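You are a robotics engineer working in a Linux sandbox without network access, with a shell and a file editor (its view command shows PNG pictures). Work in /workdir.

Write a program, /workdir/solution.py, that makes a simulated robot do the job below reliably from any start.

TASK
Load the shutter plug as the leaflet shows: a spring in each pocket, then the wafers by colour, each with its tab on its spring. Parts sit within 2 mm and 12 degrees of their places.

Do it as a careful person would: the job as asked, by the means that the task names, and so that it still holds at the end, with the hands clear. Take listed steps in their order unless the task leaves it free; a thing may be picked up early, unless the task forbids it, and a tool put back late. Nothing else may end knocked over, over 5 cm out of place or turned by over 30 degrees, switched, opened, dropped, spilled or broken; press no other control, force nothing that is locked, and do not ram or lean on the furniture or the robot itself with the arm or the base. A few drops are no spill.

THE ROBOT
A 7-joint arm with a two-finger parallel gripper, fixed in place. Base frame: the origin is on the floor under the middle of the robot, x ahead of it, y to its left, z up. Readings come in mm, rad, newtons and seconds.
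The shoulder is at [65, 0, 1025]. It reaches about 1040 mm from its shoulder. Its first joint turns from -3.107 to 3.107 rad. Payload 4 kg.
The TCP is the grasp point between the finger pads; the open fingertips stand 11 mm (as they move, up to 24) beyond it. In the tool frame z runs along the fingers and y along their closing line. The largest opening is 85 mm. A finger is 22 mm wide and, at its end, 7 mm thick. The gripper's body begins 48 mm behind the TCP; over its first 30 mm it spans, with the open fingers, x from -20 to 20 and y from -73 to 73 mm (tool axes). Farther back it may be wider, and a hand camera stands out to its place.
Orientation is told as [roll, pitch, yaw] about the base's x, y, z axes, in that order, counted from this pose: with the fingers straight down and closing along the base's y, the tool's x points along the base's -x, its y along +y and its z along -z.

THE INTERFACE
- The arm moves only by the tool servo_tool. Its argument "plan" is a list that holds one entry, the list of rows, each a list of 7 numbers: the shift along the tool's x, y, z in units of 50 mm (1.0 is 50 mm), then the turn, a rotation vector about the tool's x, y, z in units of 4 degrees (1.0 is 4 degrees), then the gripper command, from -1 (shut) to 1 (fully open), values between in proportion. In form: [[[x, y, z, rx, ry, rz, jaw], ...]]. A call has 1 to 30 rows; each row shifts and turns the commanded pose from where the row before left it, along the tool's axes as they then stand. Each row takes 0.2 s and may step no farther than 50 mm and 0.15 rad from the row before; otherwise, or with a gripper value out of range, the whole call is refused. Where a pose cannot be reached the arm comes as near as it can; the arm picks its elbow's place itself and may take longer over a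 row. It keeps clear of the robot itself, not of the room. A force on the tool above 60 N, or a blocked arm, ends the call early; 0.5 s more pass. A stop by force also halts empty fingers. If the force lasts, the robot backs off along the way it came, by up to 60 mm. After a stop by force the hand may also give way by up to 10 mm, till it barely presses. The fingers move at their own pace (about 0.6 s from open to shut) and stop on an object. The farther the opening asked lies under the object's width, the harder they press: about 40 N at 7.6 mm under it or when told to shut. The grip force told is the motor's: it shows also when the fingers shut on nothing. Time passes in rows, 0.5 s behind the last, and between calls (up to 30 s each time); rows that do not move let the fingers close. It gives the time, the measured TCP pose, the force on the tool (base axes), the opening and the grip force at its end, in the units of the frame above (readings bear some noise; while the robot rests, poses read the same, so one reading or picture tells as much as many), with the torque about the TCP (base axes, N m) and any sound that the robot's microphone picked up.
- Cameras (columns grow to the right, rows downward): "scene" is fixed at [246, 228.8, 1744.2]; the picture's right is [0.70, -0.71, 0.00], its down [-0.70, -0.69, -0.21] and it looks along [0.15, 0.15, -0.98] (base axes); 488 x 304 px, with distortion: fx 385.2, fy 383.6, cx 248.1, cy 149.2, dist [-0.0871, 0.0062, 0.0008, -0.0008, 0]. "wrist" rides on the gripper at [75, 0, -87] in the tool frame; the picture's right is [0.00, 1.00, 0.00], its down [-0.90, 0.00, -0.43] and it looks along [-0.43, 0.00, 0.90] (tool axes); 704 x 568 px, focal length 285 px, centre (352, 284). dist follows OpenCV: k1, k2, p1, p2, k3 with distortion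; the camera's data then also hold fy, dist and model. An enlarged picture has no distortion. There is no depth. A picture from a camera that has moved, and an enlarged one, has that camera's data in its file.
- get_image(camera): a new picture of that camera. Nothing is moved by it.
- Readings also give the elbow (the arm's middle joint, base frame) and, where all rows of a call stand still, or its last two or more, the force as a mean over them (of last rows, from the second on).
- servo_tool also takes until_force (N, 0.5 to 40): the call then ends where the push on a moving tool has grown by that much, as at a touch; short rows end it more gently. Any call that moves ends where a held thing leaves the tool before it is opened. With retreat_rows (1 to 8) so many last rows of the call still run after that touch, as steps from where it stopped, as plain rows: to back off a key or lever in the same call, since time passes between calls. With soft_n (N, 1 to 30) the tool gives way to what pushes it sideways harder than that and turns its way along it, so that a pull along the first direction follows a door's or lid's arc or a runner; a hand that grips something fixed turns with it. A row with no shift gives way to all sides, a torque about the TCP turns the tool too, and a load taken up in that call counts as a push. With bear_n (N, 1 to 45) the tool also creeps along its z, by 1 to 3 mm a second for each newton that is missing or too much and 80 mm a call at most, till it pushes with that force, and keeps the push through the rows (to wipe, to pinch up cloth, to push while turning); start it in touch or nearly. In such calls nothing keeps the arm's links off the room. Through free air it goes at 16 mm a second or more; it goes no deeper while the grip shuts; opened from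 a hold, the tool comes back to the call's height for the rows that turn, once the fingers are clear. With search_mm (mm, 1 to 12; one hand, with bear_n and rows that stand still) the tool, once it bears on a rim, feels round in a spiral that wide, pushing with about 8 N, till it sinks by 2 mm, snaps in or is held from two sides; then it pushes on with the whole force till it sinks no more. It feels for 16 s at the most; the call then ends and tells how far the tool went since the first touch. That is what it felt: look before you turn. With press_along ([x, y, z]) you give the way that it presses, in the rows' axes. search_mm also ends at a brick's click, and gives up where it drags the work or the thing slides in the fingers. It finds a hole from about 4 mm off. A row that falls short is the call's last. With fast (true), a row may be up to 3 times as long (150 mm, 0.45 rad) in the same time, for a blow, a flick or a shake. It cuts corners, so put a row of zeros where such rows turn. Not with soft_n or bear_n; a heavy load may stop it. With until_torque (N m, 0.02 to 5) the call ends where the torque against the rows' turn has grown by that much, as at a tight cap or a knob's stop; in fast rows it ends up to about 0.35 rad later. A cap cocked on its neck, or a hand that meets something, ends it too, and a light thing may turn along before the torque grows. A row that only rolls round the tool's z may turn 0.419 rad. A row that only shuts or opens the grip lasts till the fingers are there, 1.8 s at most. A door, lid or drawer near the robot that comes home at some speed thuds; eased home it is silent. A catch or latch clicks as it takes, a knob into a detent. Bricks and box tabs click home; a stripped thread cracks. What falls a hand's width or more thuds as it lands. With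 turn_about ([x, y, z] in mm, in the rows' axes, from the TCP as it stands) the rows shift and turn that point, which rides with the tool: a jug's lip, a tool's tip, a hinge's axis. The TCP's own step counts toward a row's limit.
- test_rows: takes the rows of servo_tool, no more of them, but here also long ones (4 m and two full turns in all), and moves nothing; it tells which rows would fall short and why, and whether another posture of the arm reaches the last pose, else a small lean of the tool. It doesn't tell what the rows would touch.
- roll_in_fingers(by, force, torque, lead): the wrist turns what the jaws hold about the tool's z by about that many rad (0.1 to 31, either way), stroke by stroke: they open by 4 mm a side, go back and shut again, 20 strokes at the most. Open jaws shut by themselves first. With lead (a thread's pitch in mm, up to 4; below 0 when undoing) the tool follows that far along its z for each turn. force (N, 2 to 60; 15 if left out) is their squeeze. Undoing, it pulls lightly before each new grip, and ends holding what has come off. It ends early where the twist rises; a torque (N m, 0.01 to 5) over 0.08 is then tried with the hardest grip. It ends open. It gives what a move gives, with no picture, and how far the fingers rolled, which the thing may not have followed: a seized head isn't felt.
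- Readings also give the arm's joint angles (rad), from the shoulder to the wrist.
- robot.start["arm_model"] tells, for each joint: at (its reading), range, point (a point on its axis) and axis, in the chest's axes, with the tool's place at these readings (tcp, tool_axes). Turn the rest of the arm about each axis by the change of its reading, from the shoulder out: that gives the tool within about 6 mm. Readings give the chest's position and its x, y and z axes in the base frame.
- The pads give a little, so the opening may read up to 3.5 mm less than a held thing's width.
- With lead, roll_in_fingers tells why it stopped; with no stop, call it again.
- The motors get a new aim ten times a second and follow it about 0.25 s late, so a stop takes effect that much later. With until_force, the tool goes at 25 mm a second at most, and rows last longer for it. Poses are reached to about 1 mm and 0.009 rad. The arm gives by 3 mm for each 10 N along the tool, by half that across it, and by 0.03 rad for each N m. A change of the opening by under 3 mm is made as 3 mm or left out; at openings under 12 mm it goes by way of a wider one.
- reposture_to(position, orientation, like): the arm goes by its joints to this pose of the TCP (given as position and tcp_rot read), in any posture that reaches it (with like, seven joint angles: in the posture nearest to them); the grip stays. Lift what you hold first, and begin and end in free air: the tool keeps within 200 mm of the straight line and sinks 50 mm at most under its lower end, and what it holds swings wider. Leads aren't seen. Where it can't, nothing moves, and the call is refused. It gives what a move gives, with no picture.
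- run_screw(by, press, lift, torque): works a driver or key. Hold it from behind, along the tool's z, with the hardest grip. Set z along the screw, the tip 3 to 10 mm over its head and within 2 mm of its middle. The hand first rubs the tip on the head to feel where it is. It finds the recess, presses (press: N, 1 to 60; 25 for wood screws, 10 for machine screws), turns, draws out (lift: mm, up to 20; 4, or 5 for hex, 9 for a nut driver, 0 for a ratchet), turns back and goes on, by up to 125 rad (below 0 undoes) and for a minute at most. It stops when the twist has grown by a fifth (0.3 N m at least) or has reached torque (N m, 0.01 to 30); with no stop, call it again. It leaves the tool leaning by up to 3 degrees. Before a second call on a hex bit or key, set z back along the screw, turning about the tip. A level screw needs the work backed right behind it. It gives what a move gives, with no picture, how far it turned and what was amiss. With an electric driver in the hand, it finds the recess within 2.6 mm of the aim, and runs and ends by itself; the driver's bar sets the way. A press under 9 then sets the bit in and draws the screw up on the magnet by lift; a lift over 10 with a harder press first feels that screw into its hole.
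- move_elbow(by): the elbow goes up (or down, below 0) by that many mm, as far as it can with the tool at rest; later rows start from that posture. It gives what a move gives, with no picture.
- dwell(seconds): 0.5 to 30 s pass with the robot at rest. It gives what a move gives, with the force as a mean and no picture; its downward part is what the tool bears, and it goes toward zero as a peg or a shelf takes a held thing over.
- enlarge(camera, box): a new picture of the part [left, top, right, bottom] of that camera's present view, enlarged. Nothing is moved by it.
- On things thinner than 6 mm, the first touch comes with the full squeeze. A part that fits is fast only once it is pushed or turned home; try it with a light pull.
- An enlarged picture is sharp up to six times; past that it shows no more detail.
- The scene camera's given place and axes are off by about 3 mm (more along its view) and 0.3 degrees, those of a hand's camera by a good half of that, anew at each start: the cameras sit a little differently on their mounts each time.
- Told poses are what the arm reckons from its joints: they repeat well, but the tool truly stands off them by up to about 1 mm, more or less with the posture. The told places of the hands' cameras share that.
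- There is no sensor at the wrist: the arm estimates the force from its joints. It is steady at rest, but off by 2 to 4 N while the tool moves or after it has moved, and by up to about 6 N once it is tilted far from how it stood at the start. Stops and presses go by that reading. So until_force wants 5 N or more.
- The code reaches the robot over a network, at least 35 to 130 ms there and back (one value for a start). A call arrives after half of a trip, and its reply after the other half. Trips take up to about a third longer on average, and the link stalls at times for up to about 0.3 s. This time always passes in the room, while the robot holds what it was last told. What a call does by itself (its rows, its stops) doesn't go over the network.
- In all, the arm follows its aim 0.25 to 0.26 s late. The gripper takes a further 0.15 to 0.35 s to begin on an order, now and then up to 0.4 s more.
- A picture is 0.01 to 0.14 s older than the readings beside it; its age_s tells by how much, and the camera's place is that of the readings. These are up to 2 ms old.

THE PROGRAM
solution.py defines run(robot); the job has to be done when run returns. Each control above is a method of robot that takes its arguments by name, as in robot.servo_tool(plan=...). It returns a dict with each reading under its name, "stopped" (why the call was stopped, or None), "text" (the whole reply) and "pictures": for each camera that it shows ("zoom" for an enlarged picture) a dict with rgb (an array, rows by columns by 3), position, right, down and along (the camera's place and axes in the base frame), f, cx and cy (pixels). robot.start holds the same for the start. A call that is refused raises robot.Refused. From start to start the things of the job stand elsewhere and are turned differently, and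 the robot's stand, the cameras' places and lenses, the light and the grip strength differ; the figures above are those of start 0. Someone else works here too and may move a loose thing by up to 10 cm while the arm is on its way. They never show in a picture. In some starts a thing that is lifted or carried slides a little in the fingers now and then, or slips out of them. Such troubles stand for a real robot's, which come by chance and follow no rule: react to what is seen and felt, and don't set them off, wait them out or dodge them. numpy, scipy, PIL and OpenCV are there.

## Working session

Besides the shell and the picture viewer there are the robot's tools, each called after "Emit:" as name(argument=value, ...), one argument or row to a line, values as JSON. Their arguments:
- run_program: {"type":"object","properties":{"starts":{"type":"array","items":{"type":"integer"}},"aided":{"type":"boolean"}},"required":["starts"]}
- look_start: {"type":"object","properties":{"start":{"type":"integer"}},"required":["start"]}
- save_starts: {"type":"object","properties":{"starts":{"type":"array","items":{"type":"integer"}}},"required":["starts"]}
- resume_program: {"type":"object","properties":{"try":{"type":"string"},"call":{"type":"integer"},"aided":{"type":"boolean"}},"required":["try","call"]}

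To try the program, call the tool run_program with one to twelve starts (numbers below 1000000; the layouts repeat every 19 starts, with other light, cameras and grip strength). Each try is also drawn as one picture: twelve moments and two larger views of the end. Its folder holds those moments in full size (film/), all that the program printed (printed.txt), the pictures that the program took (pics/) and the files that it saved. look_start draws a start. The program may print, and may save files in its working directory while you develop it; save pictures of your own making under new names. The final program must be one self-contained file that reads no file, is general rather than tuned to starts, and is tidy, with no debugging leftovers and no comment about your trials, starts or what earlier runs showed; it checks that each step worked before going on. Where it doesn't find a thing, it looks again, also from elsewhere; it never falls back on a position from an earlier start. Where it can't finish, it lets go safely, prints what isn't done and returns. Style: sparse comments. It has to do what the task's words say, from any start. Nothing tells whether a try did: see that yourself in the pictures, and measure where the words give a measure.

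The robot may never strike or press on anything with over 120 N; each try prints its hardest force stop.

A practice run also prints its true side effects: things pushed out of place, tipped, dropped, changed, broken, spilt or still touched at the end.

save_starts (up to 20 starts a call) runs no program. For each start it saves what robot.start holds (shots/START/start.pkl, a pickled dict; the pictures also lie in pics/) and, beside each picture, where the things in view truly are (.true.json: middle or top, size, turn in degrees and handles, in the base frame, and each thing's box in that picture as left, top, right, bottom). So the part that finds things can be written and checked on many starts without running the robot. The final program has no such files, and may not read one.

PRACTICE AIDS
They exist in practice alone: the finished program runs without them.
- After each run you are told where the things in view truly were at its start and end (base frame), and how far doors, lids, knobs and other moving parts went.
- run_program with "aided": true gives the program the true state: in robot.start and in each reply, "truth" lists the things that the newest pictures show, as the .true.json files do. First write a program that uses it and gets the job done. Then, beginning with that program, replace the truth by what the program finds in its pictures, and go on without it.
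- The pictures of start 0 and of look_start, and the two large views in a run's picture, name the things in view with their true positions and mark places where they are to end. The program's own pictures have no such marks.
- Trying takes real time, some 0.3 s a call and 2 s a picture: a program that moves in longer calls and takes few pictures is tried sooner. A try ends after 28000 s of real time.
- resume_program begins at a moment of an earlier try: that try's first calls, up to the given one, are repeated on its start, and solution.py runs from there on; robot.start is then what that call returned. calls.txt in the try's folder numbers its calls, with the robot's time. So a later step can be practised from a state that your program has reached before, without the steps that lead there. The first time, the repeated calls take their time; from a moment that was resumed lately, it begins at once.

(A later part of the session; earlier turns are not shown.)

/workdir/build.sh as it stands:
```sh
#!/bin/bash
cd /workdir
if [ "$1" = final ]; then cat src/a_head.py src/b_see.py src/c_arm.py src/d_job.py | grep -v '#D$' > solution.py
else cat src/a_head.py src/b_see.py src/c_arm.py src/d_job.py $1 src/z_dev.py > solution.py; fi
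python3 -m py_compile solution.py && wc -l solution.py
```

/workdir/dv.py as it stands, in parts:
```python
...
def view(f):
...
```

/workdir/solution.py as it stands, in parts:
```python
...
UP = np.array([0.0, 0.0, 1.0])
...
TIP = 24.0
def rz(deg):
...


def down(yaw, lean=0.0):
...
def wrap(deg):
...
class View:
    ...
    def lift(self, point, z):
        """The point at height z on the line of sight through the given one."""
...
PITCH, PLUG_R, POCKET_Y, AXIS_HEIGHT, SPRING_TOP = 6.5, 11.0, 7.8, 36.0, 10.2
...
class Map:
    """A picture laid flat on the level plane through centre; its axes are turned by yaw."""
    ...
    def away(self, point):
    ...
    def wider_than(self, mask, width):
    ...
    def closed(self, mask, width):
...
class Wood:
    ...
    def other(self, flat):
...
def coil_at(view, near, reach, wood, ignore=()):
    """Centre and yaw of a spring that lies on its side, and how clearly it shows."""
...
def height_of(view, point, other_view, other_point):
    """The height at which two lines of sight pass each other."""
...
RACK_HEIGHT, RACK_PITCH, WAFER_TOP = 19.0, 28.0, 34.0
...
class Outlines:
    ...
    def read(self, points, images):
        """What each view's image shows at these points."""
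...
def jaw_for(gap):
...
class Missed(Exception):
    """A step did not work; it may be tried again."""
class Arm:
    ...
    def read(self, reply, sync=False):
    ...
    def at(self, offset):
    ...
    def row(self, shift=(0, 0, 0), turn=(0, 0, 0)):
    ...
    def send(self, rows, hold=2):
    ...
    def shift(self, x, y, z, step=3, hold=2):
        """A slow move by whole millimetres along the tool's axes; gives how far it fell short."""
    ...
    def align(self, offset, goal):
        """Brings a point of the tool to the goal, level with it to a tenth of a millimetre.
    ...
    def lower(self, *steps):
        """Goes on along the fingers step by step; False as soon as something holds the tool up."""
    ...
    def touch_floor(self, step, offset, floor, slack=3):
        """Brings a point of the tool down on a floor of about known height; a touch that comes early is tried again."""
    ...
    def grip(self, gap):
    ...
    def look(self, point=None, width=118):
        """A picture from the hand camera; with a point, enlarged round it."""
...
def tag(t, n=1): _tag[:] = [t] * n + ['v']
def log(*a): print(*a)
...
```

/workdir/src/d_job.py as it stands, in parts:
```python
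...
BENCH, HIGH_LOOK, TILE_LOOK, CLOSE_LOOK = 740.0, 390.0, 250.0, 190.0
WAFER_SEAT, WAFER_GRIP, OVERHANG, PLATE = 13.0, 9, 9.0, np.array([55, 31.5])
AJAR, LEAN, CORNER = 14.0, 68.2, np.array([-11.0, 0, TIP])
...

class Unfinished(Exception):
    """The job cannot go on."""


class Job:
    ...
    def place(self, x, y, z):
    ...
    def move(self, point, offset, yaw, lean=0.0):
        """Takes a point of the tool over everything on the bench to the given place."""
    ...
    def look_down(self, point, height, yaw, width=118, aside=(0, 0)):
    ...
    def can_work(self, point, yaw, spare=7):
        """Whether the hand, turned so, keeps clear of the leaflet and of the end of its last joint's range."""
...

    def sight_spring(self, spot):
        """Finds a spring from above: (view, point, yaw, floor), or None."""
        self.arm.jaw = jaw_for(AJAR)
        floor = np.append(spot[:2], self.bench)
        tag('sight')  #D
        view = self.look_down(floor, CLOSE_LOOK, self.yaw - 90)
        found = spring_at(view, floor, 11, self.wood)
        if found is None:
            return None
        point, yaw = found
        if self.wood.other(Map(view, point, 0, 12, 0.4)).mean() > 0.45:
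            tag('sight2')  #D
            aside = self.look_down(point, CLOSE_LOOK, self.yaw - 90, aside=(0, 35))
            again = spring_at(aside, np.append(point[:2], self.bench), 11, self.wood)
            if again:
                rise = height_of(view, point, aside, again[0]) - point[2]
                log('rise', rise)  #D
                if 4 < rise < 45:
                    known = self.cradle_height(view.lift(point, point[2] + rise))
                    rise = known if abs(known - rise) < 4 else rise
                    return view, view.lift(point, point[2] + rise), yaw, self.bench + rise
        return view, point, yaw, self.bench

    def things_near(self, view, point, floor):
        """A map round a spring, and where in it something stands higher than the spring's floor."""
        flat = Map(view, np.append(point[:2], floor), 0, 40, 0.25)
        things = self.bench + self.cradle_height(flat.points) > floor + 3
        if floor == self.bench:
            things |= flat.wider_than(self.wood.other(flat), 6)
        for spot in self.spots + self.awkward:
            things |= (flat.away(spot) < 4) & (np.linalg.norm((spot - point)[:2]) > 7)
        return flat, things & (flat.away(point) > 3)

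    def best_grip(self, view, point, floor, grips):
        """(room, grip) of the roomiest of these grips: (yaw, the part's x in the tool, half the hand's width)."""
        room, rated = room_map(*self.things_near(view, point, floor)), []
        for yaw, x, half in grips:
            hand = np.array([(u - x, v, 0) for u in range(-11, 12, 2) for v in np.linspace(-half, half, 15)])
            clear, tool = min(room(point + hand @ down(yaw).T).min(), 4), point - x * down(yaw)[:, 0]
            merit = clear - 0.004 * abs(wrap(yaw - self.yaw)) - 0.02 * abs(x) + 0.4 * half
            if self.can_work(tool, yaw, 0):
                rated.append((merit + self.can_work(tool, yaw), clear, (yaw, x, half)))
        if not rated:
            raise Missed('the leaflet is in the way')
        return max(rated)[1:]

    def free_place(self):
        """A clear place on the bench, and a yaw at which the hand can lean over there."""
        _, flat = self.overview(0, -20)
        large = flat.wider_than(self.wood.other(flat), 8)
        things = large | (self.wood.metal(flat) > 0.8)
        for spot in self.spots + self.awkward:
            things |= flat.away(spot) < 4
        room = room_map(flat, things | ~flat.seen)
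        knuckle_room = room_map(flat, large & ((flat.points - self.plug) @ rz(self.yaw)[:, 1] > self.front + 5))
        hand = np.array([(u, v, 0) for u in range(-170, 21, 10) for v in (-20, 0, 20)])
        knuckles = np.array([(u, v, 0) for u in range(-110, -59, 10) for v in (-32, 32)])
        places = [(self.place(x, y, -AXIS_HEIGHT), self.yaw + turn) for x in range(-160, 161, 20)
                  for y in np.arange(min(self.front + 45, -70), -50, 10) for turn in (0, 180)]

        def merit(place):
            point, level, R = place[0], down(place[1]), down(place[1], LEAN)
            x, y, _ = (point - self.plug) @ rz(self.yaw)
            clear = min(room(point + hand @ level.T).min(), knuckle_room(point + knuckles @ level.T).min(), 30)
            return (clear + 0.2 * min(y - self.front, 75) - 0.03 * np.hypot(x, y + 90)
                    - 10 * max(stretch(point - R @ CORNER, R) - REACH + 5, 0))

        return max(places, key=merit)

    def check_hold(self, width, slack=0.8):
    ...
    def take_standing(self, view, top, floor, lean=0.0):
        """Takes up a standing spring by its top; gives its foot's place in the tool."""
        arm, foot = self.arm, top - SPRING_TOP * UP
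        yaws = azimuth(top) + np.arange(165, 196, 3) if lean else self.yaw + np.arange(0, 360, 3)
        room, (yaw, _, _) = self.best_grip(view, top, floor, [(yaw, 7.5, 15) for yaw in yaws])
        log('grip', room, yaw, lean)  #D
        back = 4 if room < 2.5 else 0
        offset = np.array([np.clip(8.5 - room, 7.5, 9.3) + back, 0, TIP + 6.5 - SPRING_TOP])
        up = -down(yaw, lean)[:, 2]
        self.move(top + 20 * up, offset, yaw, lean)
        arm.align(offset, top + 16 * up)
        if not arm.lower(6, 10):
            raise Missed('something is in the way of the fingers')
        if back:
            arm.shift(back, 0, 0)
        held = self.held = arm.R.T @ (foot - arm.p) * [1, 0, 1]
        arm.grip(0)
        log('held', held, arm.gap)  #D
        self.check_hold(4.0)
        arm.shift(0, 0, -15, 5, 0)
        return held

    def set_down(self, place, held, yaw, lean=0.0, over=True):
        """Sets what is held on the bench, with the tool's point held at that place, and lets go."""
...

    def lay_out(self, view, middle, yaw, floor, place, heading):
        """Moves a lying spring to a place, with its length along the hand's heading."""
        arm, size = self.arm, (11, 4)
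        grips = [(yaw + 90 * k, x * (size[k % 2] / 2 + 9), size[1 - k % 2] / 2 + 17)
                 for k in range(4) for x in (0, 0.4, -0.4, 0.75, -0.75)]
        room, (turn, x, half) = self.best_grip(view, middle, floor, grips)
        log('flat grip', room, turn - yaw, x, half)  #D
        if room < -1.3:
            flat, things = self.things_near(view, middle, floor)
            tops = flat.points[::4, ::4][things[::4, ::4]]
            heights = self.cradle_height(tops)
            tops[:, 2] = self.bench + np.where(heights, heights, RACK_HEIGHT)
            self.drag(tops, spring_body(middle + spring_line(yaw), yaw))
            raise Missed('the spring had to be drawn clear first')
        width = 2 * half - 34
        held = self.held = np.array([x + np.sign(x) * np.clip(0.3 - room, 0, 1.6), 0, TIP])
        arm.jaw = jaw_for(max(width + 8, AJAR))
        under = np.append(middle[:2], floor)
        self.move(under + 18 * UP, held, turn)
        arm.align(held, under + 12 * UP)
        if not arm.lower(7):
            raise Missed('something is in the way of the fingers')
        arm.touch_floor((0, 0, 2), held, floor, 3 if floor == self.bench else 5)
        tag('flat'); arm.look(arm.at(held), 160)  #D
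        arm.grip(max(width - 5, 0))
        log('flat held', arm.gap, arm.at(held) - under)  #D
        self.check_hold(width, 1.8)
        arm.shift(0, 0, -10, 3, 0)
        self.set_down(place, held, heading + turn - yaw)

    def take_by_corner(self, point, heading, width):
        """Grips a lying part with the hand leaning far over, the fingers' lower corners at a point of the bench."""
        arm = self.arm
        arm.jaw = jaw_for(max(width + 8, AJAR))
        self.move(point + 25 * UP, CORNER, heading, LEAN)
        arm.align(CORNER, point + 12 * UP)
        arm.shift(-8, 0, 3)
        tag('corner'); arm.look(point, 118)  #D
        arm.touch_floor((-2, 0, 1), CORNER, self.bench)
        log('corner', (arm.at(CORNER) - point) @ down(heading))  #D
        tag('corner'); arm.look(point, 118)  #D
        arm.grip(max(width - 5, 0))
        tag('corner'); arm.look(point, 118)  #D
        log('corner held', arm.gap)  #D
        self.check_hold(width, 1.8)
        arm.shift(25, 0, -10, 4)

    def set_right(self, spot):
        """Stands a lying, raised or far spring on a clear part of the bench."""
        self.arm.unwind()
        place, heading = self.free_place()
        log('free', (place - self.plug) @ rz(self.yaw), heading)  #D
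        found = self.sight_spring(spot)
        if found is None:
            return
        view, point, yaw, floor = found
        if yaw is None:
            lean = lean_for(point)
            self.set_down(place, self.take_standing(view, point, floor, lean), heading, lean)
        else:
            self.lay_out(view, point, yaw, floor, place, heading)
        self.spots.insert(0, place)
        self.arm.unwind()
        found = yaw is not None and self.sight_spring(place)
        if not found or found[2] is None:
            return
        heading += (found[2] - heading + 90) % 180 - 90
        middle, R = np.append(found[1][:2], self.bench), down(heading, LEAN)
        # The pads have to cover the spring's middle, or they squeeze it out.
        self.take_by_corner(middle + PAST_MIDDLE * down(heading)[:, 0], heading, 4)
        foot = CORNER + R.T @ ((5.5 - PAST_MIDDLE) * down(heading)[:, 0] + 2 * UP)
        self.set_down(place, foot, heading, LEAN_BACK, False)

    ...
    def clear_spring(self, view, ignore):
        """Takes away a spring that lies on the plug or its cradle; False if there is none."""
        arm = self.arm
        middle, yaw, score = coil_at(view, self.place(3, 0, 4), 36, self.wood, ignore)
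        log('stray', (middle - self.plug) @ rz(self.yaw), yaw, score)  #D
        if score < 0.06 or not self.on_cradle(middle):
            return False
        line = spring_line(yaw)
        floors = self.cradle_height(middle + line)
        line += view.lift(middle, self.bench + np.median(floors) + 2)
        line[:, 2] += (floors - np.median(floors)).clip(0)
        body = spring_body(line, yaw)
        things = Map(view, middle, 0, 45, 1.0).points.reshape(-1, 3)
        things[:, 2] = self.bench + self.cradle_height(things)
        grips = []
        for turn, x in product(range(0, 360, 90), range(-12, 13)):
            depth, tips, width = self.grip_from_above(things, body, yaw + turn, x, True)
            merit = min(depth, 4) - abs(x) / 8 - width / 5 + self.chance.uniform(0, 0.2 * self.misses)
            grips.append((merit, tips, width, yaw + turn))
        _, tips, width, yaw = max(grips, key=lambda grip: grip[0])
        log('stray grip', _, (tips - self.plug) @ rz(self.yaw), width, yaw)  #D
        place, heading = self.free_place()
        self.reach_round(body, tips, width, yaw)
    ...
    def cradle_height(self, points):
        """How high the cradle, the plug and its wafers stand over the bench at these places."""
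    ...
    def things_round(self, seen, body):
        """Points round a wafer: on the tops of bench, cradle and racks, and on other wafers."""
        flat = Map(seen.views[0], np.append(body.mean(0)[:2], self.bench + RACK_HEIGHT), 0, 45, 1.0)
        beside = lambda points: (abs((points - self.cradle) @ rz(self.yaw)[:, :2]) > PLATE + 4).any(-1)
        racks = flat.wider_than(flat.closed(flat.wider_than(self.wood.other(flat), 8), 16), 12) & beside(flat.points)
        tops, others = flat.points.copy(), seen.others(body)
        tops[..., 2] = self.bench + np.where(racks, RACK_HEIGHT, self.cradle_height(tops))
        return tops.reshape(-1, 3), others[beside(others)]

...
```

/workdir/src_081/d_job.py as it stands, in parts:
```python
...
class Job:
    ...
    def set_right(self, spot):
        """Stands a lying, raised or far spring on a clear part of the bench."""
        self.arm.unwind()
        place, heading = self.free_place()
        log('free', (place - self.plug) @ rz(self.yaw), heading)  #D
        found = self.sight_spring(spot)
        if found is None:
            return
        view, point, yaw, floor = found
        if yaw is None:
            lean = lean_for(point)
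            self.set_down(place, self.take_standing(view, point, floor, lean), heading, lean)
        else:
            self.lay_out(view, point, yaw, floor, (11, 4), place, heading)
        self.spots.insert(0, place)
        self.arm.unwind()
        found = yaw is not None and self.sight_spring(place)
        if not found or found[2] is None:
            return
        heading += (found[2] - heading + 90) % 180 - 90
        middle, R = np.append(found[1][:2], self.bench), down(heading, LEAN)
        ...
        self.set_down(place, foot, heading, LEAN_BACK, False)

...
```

View /tmp/m.png

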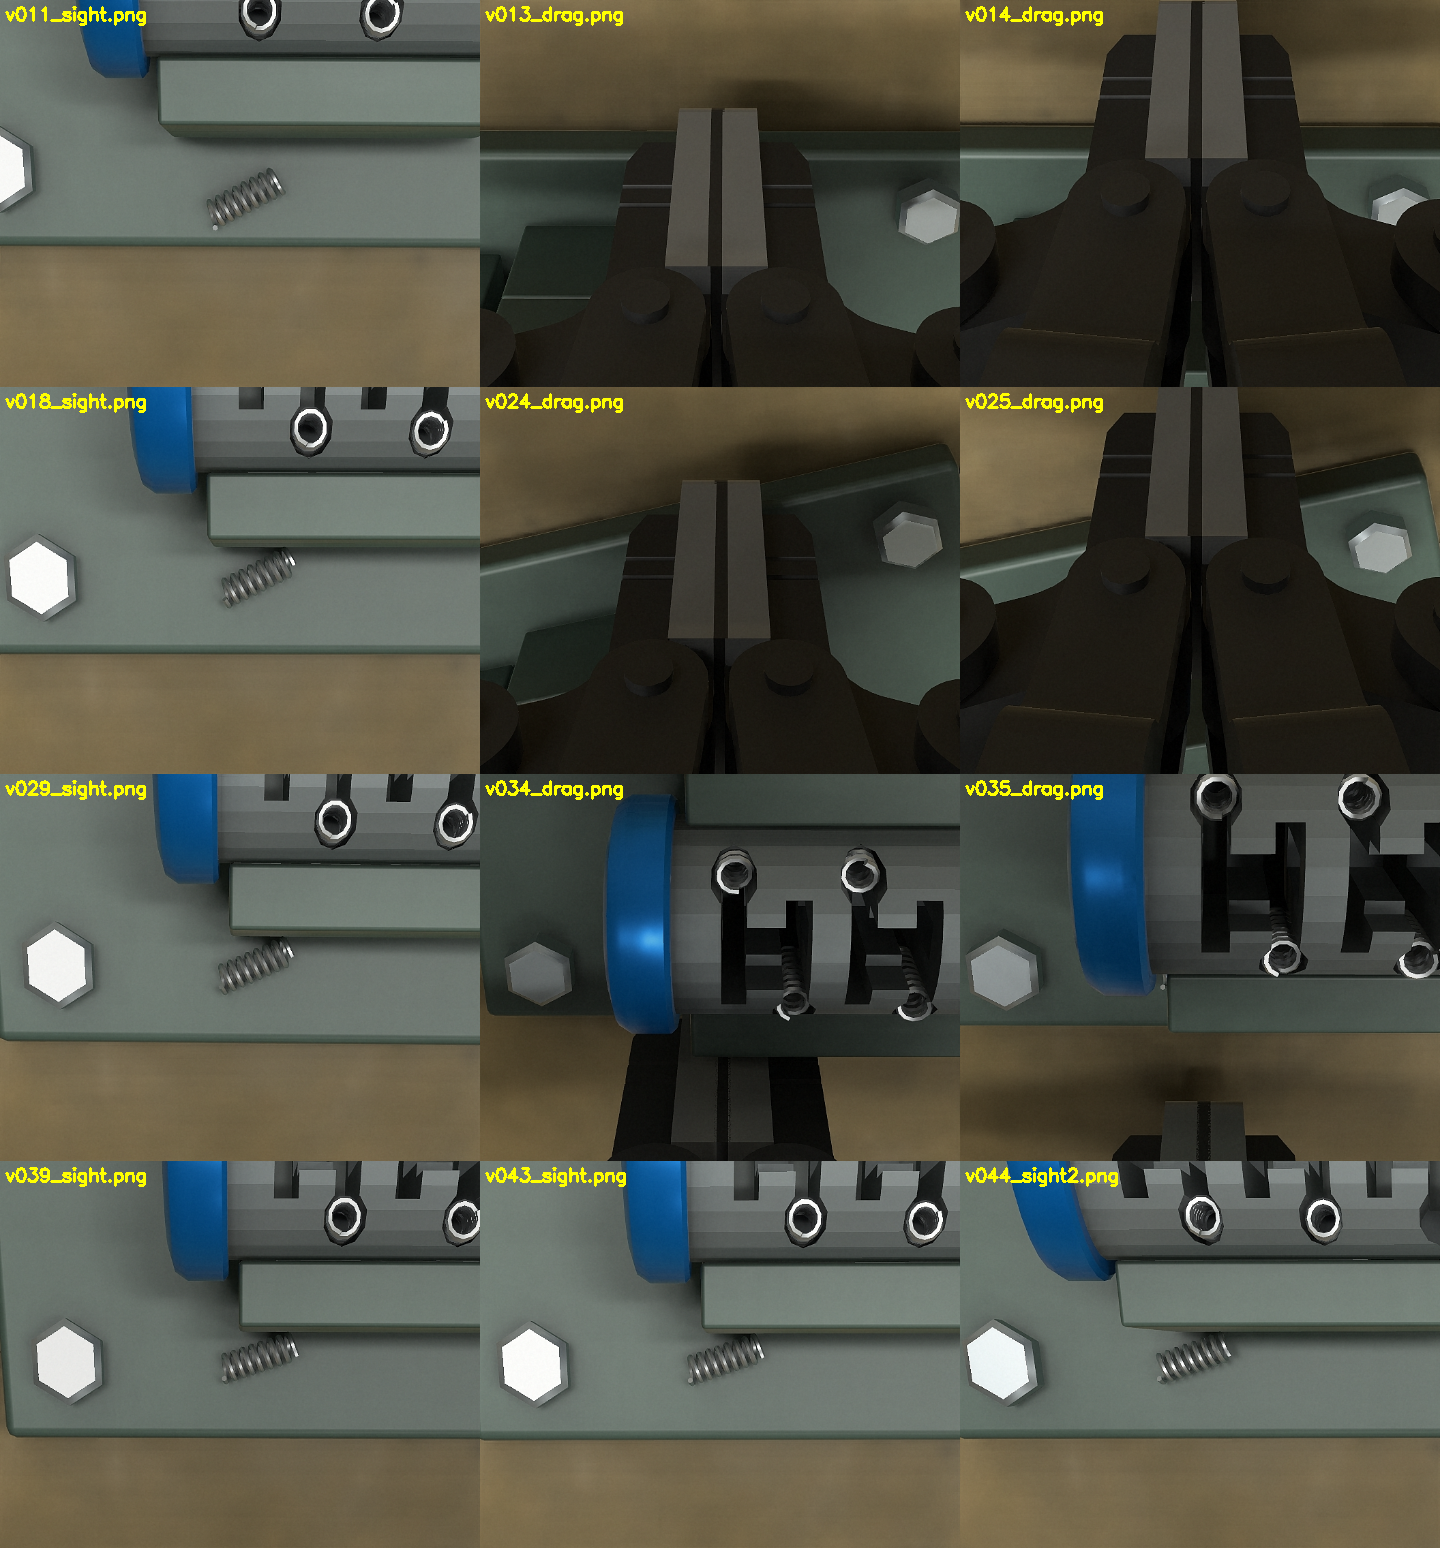

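```bash
cd /workdir && cp src_081/d_job.py src/d_job.py && python3 - <<'E'
p='src/d_job.py'; s=open(p).read()
def rep(a,b,n=1):
    global s
    assert s.count(a)==n,(a,s.count(a))
    s=s.replace(a,b)
def block(start,end,new):
    global s
    i=s.index(start); j=s.index(end,i); s=s[:i]+new+s[j:]
rep('''                if 4 < rise < 45:
                    return view,''','''                if 4 < rise < 45:
                    known = self.cradle_height(view.lift(point, point[2] + rise))
                    rise = known if abs(known - rise) < 4 else rise
                    return view,''')
block("    def best_grip(self, view","    def free_place(self)",'''    def things_near(self, view, point, floor):
        """Points on the tops of what stands round a spring."""
        flat = Map(view, np.append(point[:2], floor), 0, 45, 0.25)
        tops = self.bench + self.cradle_height(flat.points)
        if floor == self.bench:
            tops[flat.wider_than(self.wood.other(flat), 6) & self.beside_cradle(flat.points)] += RACK_HEIGHT
        for spot in self.spots + self.awkward:
            if np.linalg.norm((spot - point)[:2]) > 7:
                tops[(flat.away(spot) < 4) & (tops < floor + 3)] = floor + SPRING_TOP
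        return np.dstack([flat.points[..., :2], tops])[(tops > floor + 3) & (flat.away(point) > 3)][::3]

    def best_grip(self, things, tips, grips):
        """The best of these grips (yaw, the part's x in the tool, opening, cost), as (room, yaw, x, opening)."""
        things, rated = things - tips, []
        thickness = finger_thickness(things[:, 2])
        for yaw, x, opening, cost in grips:
            along, across = abs(things @ down(yaw)[:, :2] + [x, 0]).T
            room, tool = np.maximum(along - 11, across - opening / 2 - thickness).min(initial=4), tips - x * down(yaw)[:, 0]
            merit = room + 2 * min(room - 1, 0) - 0.004 * abs(wrap(yaw - self.yaw)) - cost
            if self.can_work(tool, yaw, 0):
                rated.append((merit + self.can_work(tool, yaw), room, yaw, x, opening))
        if not rated:
            raise Missed('the leaflet is in the way')
        return max(rated)[1:]

''')
rep('''        room, (yaw, _, _) = self.best_grip(view, top, floor, [(yaw, 7.5, 15) for yaw in yaws])
''','''        things = self.things_near(view, top, floor)
        room, yaw, _, _ = self.best_grip(things, top - 6.5 * UP, [(yaw, 7.5, AJAR, 0) for yaw in yaws])
''')
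block("    def lay_out(self, view","    def take_by_corner(",'''    def lay_out(self, view, middle, yaw, floor, place, heading):
        """Moves a lying spring to a place, its length along the heading. Where it lies close, the grip is aslant."""
        arm, grips = self.arm, []
        things, under = self.things_near(view, middle, floor), np.append(middle[:2], floor)
        for turn in (*(yaw + np.arange(0, 360, 90)), *(self.yaw + np.arange(0, 360, 5))):
            width, skew = abs(rz(turn - yaw)[:2, 0]) @ [4, 11], abs((turn - yaw + 45) % 90 - 45)
            for x in (0, 3, -3, 5, -5, 7, -7, 8, -8, 9, -9, 10, -10):
                cost = 0.02 * abs(x) - 0.2 * width + skew / 15 + 1.5 * max(abs(x) + min(skew / 10, 3) - 8, 0)
                grips.append((turn, x, max(width + 8, AJAR), cost + self.chance.uniform(0, 0.05 * self.misses)))
        room, turn, x, opening = self.best_grip(things, under, grips)
        log('flat grip', room, turn - yaw, x, opening, (under - self.plug) @ rz(self.yaw), yaw - self.yaw)  #D
        if room < 0:
            raise Missed('the fingers have no room at the spring')
        held = self.held = np.array([x, 0, TIP])
        steps = [7] * int(np.ceil((things[:, 2].max(initial=floor + 7) - floor - 1) / 7))
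        arm.jaw = jaw_for(opening)
        self.move(under + (sum(steps) + 11) * UP, held, turn)
        arm.align(held, under + (sum(steps) + 5) * UP)
        if not arm.lower(*steps):
            raise Missed('something is in the way of the fingers')
        arm.touch_floor((0, 0, 2), held, floor, 3 if floor == self.bench else 5)
        tag('flat'); arm.look(arm.at(held), 160)  #D
        arm.grip(opening - 13)
        if 4.5 < arm.gap < opening - 11.5:
            arm.grip(0)
        log('flat held', arm.gap, arm.at(held) - under)  #D
        self.check_hold(7.5, 4.7)
        arm.shift(0, 0, -3 - sum(steps), 3, 0)
        self.set_down(place, held, heading + (turn - yaw) * (arm.gap > 5))

''')
rep("self.lay_out(view, point, yaw, floor, (11, 4), place, heading)","self.lay_out(view, point, yaw, floor, place, heading)")
rep('''        heading += (found[2] - heading + 90) % 180 - 90
''','''        skew = (found[2] - heading + 90) % 180 - 90
        if abs(skew) > 25:
            return
        heading += skew
''')
rep('''            return False
        line = np.linspace(-5.5, 5.5, 12)''','''            return False
        tag('stray2')  #D
        aside = self.look_down(self.place(-3, 0, 9), CLOSE_LOOK, self.yaw, 200, (-40, 0))
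        height = height_of(view, middle, aside, coil_at(aside, middle, 12, self.wood, ignore)[0]) - self.bench
        log('stray height', height)  #D
        if 0 < height < 20:
            self.spots.append(view.lift(middle, self.bench + 8))
            return False
        line = np.linspace(-5.5, 5.5, 12)''')
rep('''    def sight_spring(self, spot):''','''    def beside_cradle(self, points):
        return (abs((points - self.cradle) @ rz(self.yaw)[:, :2]) > PLATE + 4).any(-1)

    def sight_spring(self, spot):''')
rep('''        beside = lambda points: (abs((points - self.cradle) @ rz(self.yaw)[:, :2]) > PLATE + 4).any(-1)
        racks = flat.wider_than(flat.closed(flat.wider_than(self.wood.other(flat), 8), 16), 12) & beside(flat.points)
''','''        racks = flat.wider_than(flat.closed(flat.wider_than(self.wood.other(flat), 8), 16), 12)
        racks &= self.beside_cradle(flat.points)
''')
rep("others[beside(others)]","others[self.beside_cradle(others)]")
rep('''class Unfinished(Exception):''','''def finger_thickness(height):
    """A finger grows thicker above its tip."""
    return np.maximum(7.5, (height + 12) / 1.8)


class Unfinished(Exception):''')
open(p,'w').write(s)
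E
cat > src/x_ledge.py <<'E'

_seat = Job.seat_spring
def seat(self, slot, held):
    a = self.arm
    if not hasattr(self, 'rng'): self.rng, self.drops = np.random.default_rng(int(abs(self.plug[0] * 1000))), 0
    rng = self.rng
    if a.reply['t'] > 1500: raise Unfinished('enough')
    if slot != 0:
        self.drops += 1
        k = rng.integers(8)
        side = rng.choice([-1, -1, 1])
        if k < 5: x, y, z = rng.uniform(-38, 38), side * rng.uniform(22, 30), 8
        elif k == 5: x, y, z = rng.uniform(-45, 45), side * rng.uniform(34, 38), 0
        elif k == 6: x, y, z = rng.uniform(-52, -36), rng.uniform(-14, 14), 8
        else: x, y, z = rng.uniform(-25, 35), side * rng.uniform(8, 17), 47
        spot = self.place(x, y, z - 36 + rng.uniform(5, 9))
        yaw = self.yaw + (0 if k == 6 and False else 90 * side if k != 6 else 180)
        if k == 6: yaw = self.yaw + 180
        if not self.can_work(spot, yaw, 3): spot[2] = max(spot[2], self.plug[2] + 14); yaw = self.yaw
        self.move(np.append(spot[:2], self.plug[2] + 30), held, yaw)
        a.align(held, np.append(spot[:2], self.plug[2] + 20))
        a.lower(*[5] * int((self.plug[2] + 20 - spot[2]) / 5))
        a.jaw = jaw_for(14)
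        u = rng.choice([-1, 1]) * rng.uniform(2, 5)
        a.send([a.row((0, u * (-1) ** i, 0)) for i in range(5)], 3)
        a.shift(0, 0, -45, 8)
        log('DROPPED', self.drops, k, round(x), round(y), z, a.reply['t'])
        a.jaw = -1; a.send([], 4)
        self.misses = 0
        raise Missed('dropped on purpose')
    _seat(self, slot, held)
Job.seat_spring = seat
_fetch = Job.fetch_spring
def fetch(self, wanted):
    if getattr(self, 'drops', 0):
        self.spots = [s for s in self.spots if np.linalg.norm((s - self.plug)[:2]) < 100]
    held = _fetch(self, 1)
    log('FETCHED', self.arm.reply['t'], self.misses)
    return held
Job.fetch_spring = fetch
E
./build.sh; awk 'length>120 && !/#D$/' solution.py | head
```

```text
1891 solution.py
            room, tool = np.maximum(along - 11, across - opening / 2 - thickness).min(initial=4), tips - x * down(yaw)[:, 0]
    pickle.dump(dict(f=v.f[0], cx=v.c[0] + .5, cy=v.c[1] + .5, at=v.at, axes=v.axes, p=self.p, R=self.R, mount=self.mount, gap=self.gap), open(name + '.pkl', 'wb'))
    out = sys.stdout; sys.stdout = open('log.txt', 'w', buffering=1); np.set_printoptions(suppress=True, precision=2, linewidth=200, legacy='1.25')
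```

```bash
cd /workdir && python3 - <<'E'
p='src/d_job.py'; s=open(p).read()
def rep(a,b,n=1):
    global s
    assert s.count(a)==n,(a,s.count(a))
    s=s.replace(a,b)
rep('''            room, tool = np.maximum(along - 11, across - opening / 2 - thickness).min(initial=4), tips - x * down(yaw)[:, 0]
''','''            room = np.maximum(along - 11, across - opening / 2 - thickness).min(initial=4)
            tool = tips - x * down(yaw)[:, 0]
''')
rep('''        arm.grip(opening - 13)
        if 4.5 < arm.gap < opening - 11.5:
            arm.grip(0)
''','''        if opening > AJAR:
            arm.grip(opening - 13)
        # A spring that is not held by its ends may turn square between the fingers.
        if opening == AJAR or arm.gap < opening - 11.5:
            arm.grip(0)
''')
open(p,'w').write(s)
E
./build.sh
```

```text
1894 solution.py
```

Emit:
resume_program(
  try="081_start5009",
  call=298,
)

```text
start 5009: the program ran to its end; ended at 1476 s after 629 calls; force stops 0; side effects: none; picture: runs/083_start5009/film.png
truly, at the start (base frame, mm): copper wafer middle [669.0, 127.0, 763.0], turned -28.0 degrees; wafer spring middle [272.0, 463.0, 746.0], turned -105.0 degrees; brass wafer middle [570.0, 180.0, 763.0], turned -28.0 degrees; steel wafer middle [620.0, 154.0, 763.0], turned -28.0 degrees; wafer spring middle [298.0, 436.0, 746.0], turned -130.0 degrees; steel wafer middle [595.0, 167.0, 763.0], turned -28.0 degrees; copper wafer middle [644.0, 140.0, 763.0], turned -28.0 degrees; brass wafer middle [546.0, 193.0, 763.0], turned -28.0 degrees; wafer holder middle [607.0, 159.0, 749.0], turned -28.0 degrees; shutter plug middle [530.0, 354.0, 776.0], turned -45.0 degrees
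truly, at the end (base frame, mm): wafer spring middle [543.0, 352.0, 778.0], turned -168.0 degrees; copper wafer middle [538.0, 347.0, 779.0], turned -45.0 degrees; wafer spring middle [527.0, 346.0, 778.0], turned -96.0 degrees; brass wafer middle [541.0, 341.0, 778.0], turned 136.0 degrees; wafer spring middle [525.0, 370.0, 778.0], turned 149.0 degrees; steel wafer middle [532.0, 350.0, 778.0], turned 135.0 degrees; wafer spring middle [536.0, 336.0, 778.0], turned 169.0 degrees; steel wafer middle [529.0, 356.0, 778.0], turned -46.0 degrees; wafer spring middle [533.0, 361.0, 778.0], turned -61.0 degrees; copper wafer middle [520.0, 366.0, 778.0], turned -45.0 degrees; wafer spring middle [518.0, 354.0, 778.0], turned 120.0 degrees; brass wafer middle [523.0, 359.0, 778.0], turned 135.0 degrees; shutter plug middle [531.0, 353.0, 776.0], turned -45.0 degrees; leaflet middle [602.0, 571.0, 873.0], turned -47.0 degrees; spring holder middle [389.0, 453.0, 750.0], turned -45.0 degrees; wafer holder middle [607.0, 159.0, 749.0], turned -28.0 degrees
```

```bash
cd /workdir; grep -n "flat grip\|flat held\|MISSED\|STOP\|^grip\|set down\|stray h\|corner held" runs/083_start5009/log.txt | cut -c1-170 | head -60; ./build.sh src/x_ledge.py
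```

```text
32:flat grip 2.483932418670321 56.986339467128346 5 19.403303502095895 [-11.15 -25.85 -28.  ] 213.01366053287165
44:flat held 11.2 [0.17 0.87 0.19]
50:set down [ 0.27 -0.14 -0.02]
60:corner held 4.0
66:set down [-0.35  0.39  1.4 ]
73:flat grip 4.0 90 0 19.0 [  -7.64 -111.94  -36.  ] 174.01366053287165
79:flat held 11.2 [1.11 0.23 0.17]
85:set down [-0.06  0.98  0.17]
95:corner held 4.0
100:set down [-0.29  1.32  1.41]
103:grip 4.0 -45.013660532871654 0.0
295:   STOP 1055.2 stopped in row 9: the held thing left the tool; the commanded pose is now the measured one [533.6, 343.9, 837.8] 0.0
297:MISSED stopped in row 9: the held thing left the tool; the commanded pose is now the measured one [533.6 343.9 837.8] 0.0 [0.972, 0.916, 0.703, 1.278, -0.59, 1.152, 0
298:   STOP 1055.2 stopped in row 9: the held thing left the tool; the commanded pose is now the measured one [533.6, 343.9, 837.8] 0.0
336:flat held 11.2 [ 0.37 -0.1   0.01] tilt 86.95373761125366 11.867344132696545
343:set down [-0.42  0.32 -0.69]
355:flat held 14.1 [0.64 0.19 0.19] tilt 89.122579841319 -2.110247524604742
356:   STOP 1161.2 stopped in row 22: the held thing left the tool; the commanded pose is now the measured one [483.4, 367.8, 840.0] 10.3
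358:MISSED stopped in row 22: the held thing left the tool; the commanded pose is now the measured one [483.4 367.8 840. ] 10.3 [0.723, 0.785, 0.016, 1.367, -0.012, 0.99,
359:   STOP 1161.2 stopped in row 22: the held thing left the tool; the commanded pose is now the measured one [483.4, 367.8, 840.0] 10.3
404:flat held 14.1 [ 0.09  0.1  -0.01] tilt 89.16291602489977 -1.8333704741664638
423:set down [ 0.77  0.41 -0.08]
474:   STOP 1375.8 stopped in row 1: the held thing left the tool; the commanded pose is now the measured one [570.6, 182.1, 831.9] 0.0
476:MISSED stopped in row 1: the held thing left the tool; the commanded pose is now the measured one [570.6 182.1 831.9] 0.0 [0.813, 0.902, 0.888, 1.475, -0.745, 1.122, 
477:   STOP 1375.8 stopped in row 1: the held thing left the tool; the commanded pose is now the measured one [570.6, 182.1, 831.9] 0.0
1934 solution.py
```

Emit:
run_program(
  starts=[1,2,3,4,5,6,7,8],
)

```text
start 1: the program ran to its end; ended at 1650 s after 968 calls; force stops 0; side effects: none; picture: runs/084_start1/film.png
truly, at the start (base frame, mm): brass wafer middle [490.0, 280.0, 763.0], turned -65.0 degrees; steel wafer middle [514.0, 229.0, 763.0], turned -65.0 degrees; steel wafer middle [502.0, 254.0, 763.0], turned -65.0 degrees; brass wafer middle [478.0, 305.0, 763.0], turned -65.0 degrees; spring holder middle [318.0, 523.0, 750.0], turned -45.0 degrees; shutter plug middle [460.0, 424.0, 776.0], turned -45.0 degrees; wafer holder middle [507.0, 241.0, 749.0], turned -65.0 degrees
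truly, at the end (base frame, mm): brass wafer middle [490.0, 280.0, 763.0], turned -65.0 degrees; steel wafer middle [514.0, 229.0, 763.0], turned -65.0 degrees; steel wafer middle [502.0, 254.0, 763.0], turned -65.0 degrees; wafer spring middle [366.0, 331.0, 746.0], turned -114.0 degrees; brass wafer middle [478.0, 305.0, 763.0], turned -65.0 degrees; shutter plug middle [460.0, 425.0, 776.0], turned -45.0 degrees; wafer holder middle [507.0, 241.0, 749.0], turned -65.0 degrees; spring holder middle [318.0, 523.0, 750.0], turned -45.0 degrees; leaflet middle [656.0, 551.0, 873.0], turned -28.0 degrees

start 2: the program ran to its end; ended at 1651 s after 997 calls; force stops 0; side effects: none; picture: runs/084_start2/film.png
truly, at the start (base frame, mm): brass wafer middle [642.0, 374.0, 763.0], turned -68.0 degrees; steel wafer middle [662.0, 322.0, 763.0], turned -68.0 degrees; steel wafer middle [652.0, 348.0, 763.0], turned -68.0 degrees; brass wafer middle [631.0, 400.0, 763.0], turned -68.0 degrees
truly, at the end (base frame, mm): brass wafer middle [642.0, 374.0, 763.0], turned -68.0 degrees; wafer spring middle [327.0, 525.0, 742.0], turned 62.0 degrees; steel wafer middle [662.0, 322.0, 763.0], turned -68.0 degrees; steel wafer middle [652.0, 348.0, 763.0], turned -68.0 degrees; copper wafer middle [673.0, 296.0, 763.0], turned -68.0 degrees; brass wafer middle [631.0, 400.0, 763.0], turned -68.0 degrees; shutter plug middle [495.0, 460.0, 776.0], turned -44.0 degrees; spring holder middle [354.0, 559.0, 750.0], turned -45.0 degrees; wafer holder middle [656.0, 334.0, 749.0], turned -68.0 degrees; leaflet middle [759.0, 594.0, 873.0], turned -24.0 degrees

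start 3: the program ran to its end; ended at 1649 s after 938 calls; force stops 0; side effects: none; picture: runs/084_start3/film.png
truly, at the start (base frame, mm): brass wafer middle [499.0, 237.0, 763.0], turned -27.0 degrees; steel wafer middle [549.0, 212.0, 763.0], turned -27.0 degrees; steel wafer middle [524.0, 224.0, 763.0], turned -27.0 degrees; copper wafer middle [574.0, 199.0, 763.0], turned -27.0 degrees; brass wafer middle [474.0, 249.0, 763.0], turned -27.0 degrees; spring holder middle [389.0, 453.0, 750.0], turned -45.0 degrees
truly, at the end (base frame, mm): brass wafer middle [499.0, 237.0, 763.0], turned -27.0 degrees; steel wafer middle [549.0, 212.0, 763.0], turned -27.0 degrees; steel wafer middle [524.0, 224.0, 763.0], turned -27.0 degrees; wafer spring middle [408.0, 288.0, 746.0], turned -90.0 degrees; copper wafer middle [574.0, 199.0, 763.0], turned -27.0 degrees; brass wafer middle [474.0, 249.0, 763.0], turned -27.0 degrees; shutter plug middle [530.0, 354.0, 776.0], turned -45.0 degrees; wafer holder middle [536.0, 217.0, 749.0], turned -27.0 degrees; spring holder middle [389.0, 453.0, 750.0], turned -45.0 degrees; leaflet middle [634.0, 573.0, 873.0], turned -52.0 degrees

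start 4: the program ran to its end; ended at 1658 s after 973 calls; force stops 0; side effects: none; picture: runs/084_start4/film.png
truly, at the start (base frame, mm): spring holder middle [305.0, 450.0, 750.0], turned -47.0 degrees; shutter plug middle [460.0, 354.0, 776.0], turned -45.0 degrees
truly, at the end (base frame, mm): wafer spring middle [315.0, 267.0, 746.0], turned -61.0 degrees; brass wafer middle [413.0, 225.0, 763.0], turned -44.0 degrees; steel wafer middle [453.0, 187.0, 763.0], turned -44.0 degrees; steel wafer middle [433.0, 206.0, 763.0], turned -44.0 degrees; copper wafer middle [474.0, 167.0, 763.0], turned -44.0 degrees; shutter plug middle [460.0, 354.0, 776.0], turned -45.0 degrees; wafer holder middle [442.0, 195.0, 749.0], turned -44.0 degrees; spring holder middle [305.0, 450.0, 750.0], turned -47.0 degrees; leaflet middle [559.0, 499.0, 873.0], turned -59.0 degrees

start 5: the program ran to its end; ended at 1565 s after 940 calls; force stops 0; side effects: none; picture: runs/084_start5/film.png
truly, at the start (base frame, mm): wafer spring middle [367.0, 575.0, 746.0], turned -89.0 degrees; copper wafer middle [696.0, 278.0, 763.0], turned -23.0 degrees; brass wafer middle [593.0, 322.0, 763.0], turned -23.0 degrees; wafer spring middle [478.0, 631.0, 746.0], turned 155.0 degrees; steel wafer middle [645.0, 300.0, 763.0], turned -23.0 degrees; steel wafer middle [619.0, 311.0, 763.0], turned -23.0 degrees; copper wafer middle [671.0, 289.0, 763.0], turned -23.0 degrees; brass wafer middle [568.0, 333.0, 763.0], turned -23.0 degrees; wafer holder middle [632.0, 305.0, 749.0], turned -23.0 degrees; shutter plug middle [566.0, 460.0, 776.0], turned -45.0 degrees; spring holder middle [424.0, 559.0, 750.0], turned -45.0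 degrees
truly, at the end (base frame, mm): brass wafer middle [593.0, 322.0, 763.0], turned -23.0 degrees; wafer spring middle [485.0, 379.0, 746.0], turned 154.0 degrees; steel wafer middle [645.0, 300.0, 763.0], turned -23.0 degrees; steel wafer middle [619.0, 311.0, 763.0], turned -23.0 degrees; copper wafer middle [671.0, 289.0, 763.0], turned -23.0 degrees; brass wafer middle [568.0, 333.0, 763.0], turned -23.0 degrees; shutter plug middle [566.0, 460.0, 776.0], turned -45.0 degrees; wafer holder middle [632.0, 305.0, 749.0], turned -23.0 degrees; spring holder middle [424.0, 559.0, 750.0], turned -45.0 degrees; leaflet middle [748.0, 660.0, 873.0], turned -43.0 degrees

start 6: the program ran to its end; ended at 1637 s after 965 calls; force stops 0; side effects: none; picture: runs/084_start6/film.png
truly, at the start (base frame, mm): brass wafer middle [522.0, 232.0, 763.0], turned -61.0 degrees; brass wafer middle [509.0, 256.0, 763.0], turned -61.0 degrees; spring holder middle [460.0, 453.0, 750.0], turned -45.0 degrees
truly, at the end (base frame, mm): wafer spring middle [464.0, 330.0, 746.0], turned 25.0 degrees; brass wafer middle [522.0, 232.0, 763.0], turned -61.0 degrees; steel wafer middle [550.0, 183.0, 763.0], turned -61.0 degrees; steel wafer middle [536.0, 207.0, 763.0], turned -61.0 degrees; copper wafer middle [564.0, 159.0, 763.0], turned -61.0 degrees; brass wafer middle [509.0, 256.0, 763.0], turned -61.0 degrees; shutter plug middle [601.0, 354.0, 776.0], turned -45.0 degrees; spring holder middle [460.0, 453.0, 750.0], turned -45.0 degrees; wafer holder middle [542.0, 194.0, 749.0], turned -61.0 degrees; leaflet middle [763.0, 583.0, 873.0], turned -38.0 degrees

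start 7: the program ran to its end; ended at 1534 s after 912 calls; force stops 0; side effects: none; picture: runs/084_start7/film.png
truly, at the start (base frame, mm): copper wafer middle [476.0, 252.0, 763.0], turned -48.0 degrees; brass wafer middle [401.0, 335.0, 763.0], turned -48.0 degrees; steel wafer middle [438.0, 293.0, 763.0], turned -48.0 degrees; steel wafer middle [420.0, 314.0, 763.0], turned -48.0 degrees; copper wafer middle [457.0, 272.0, 763.0], turned -48.0 degrees; brass wafer middle [382.0, 356.0, 763.0], turned -48.0 degrees; spring holder middle [354.0, 559.0, 750.0], turned -45.0 degrees
truly, at the end (base frame, mm): copper wafer middle [476.0, 252.0, 763.0], turned -48.0 degrees; brass wafer middle [401.0, 335.0, 763.0], turned -48.0 degrees; steel wafer middle [438.0, 293.0, 763.0], turned -48.0 degrees; wafer spring middle [478.0, 360.0, 746.0], turned 150.0 degrees; steel wafer middle [420.0, 314.0, 763.0], turned -48.0 degrees; copper wafer middle [457.0, 272.0, 763.0], turned -48.0 degrees; brass wafer middle [382.0, 356.0, 763.0], turned -48.0 degrees; shutter plug middle [495.0, 460.0, 776.0], turned -45.0 degrees; wafer holder middle [428.0, 303.0, 749.0], turned -48.0 degrees; leaflet middle [669.0, 514.0, 873.0], turned -38.0 degrees; spring holder middle [354.0, 559.0, 750.0], turned -45.0 degrees

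start 8: the program ran to its end; ended at 1659 s after 969 calls; force stops 0; side effects: none; picture: runs/084_start8/film.png
truly, at the start (base frame, mm): spring holder middle [388.0, 405.0, 750.0], turned -34.0 degrees
truly, at the end (base frame, mm): brass wafer middle [512.0, 342.0, 763.0], turned -13.0 degrees; wafer spring middle [457.0, 450.0, 746.0], turned 121.0 degrees; steel wafer middle [567.0, 329.0, 763.0], turned -13.0 degrees; steel wafer middle [539.0, 336.0, 763.0], turned -13.0 degrees; copper wafer middle [594.0, 323.0, 763.0], turned -13.0 degrees; brass wafer middle [485.0, 348.0, 763.0], turned -13.0 degrees; shutter plug middle [530.0, 495.0, 776.0], turned -45.0 degrees; spring holder middle [388.0, 405.0, 750.0], turned -34.0 degrees; wafer holder middle [553.0, 331.0, 749.0], turned -13.0 degrees; leaflet middle [622.0, 702.0, 873.0], turned -55.0 degrees
```

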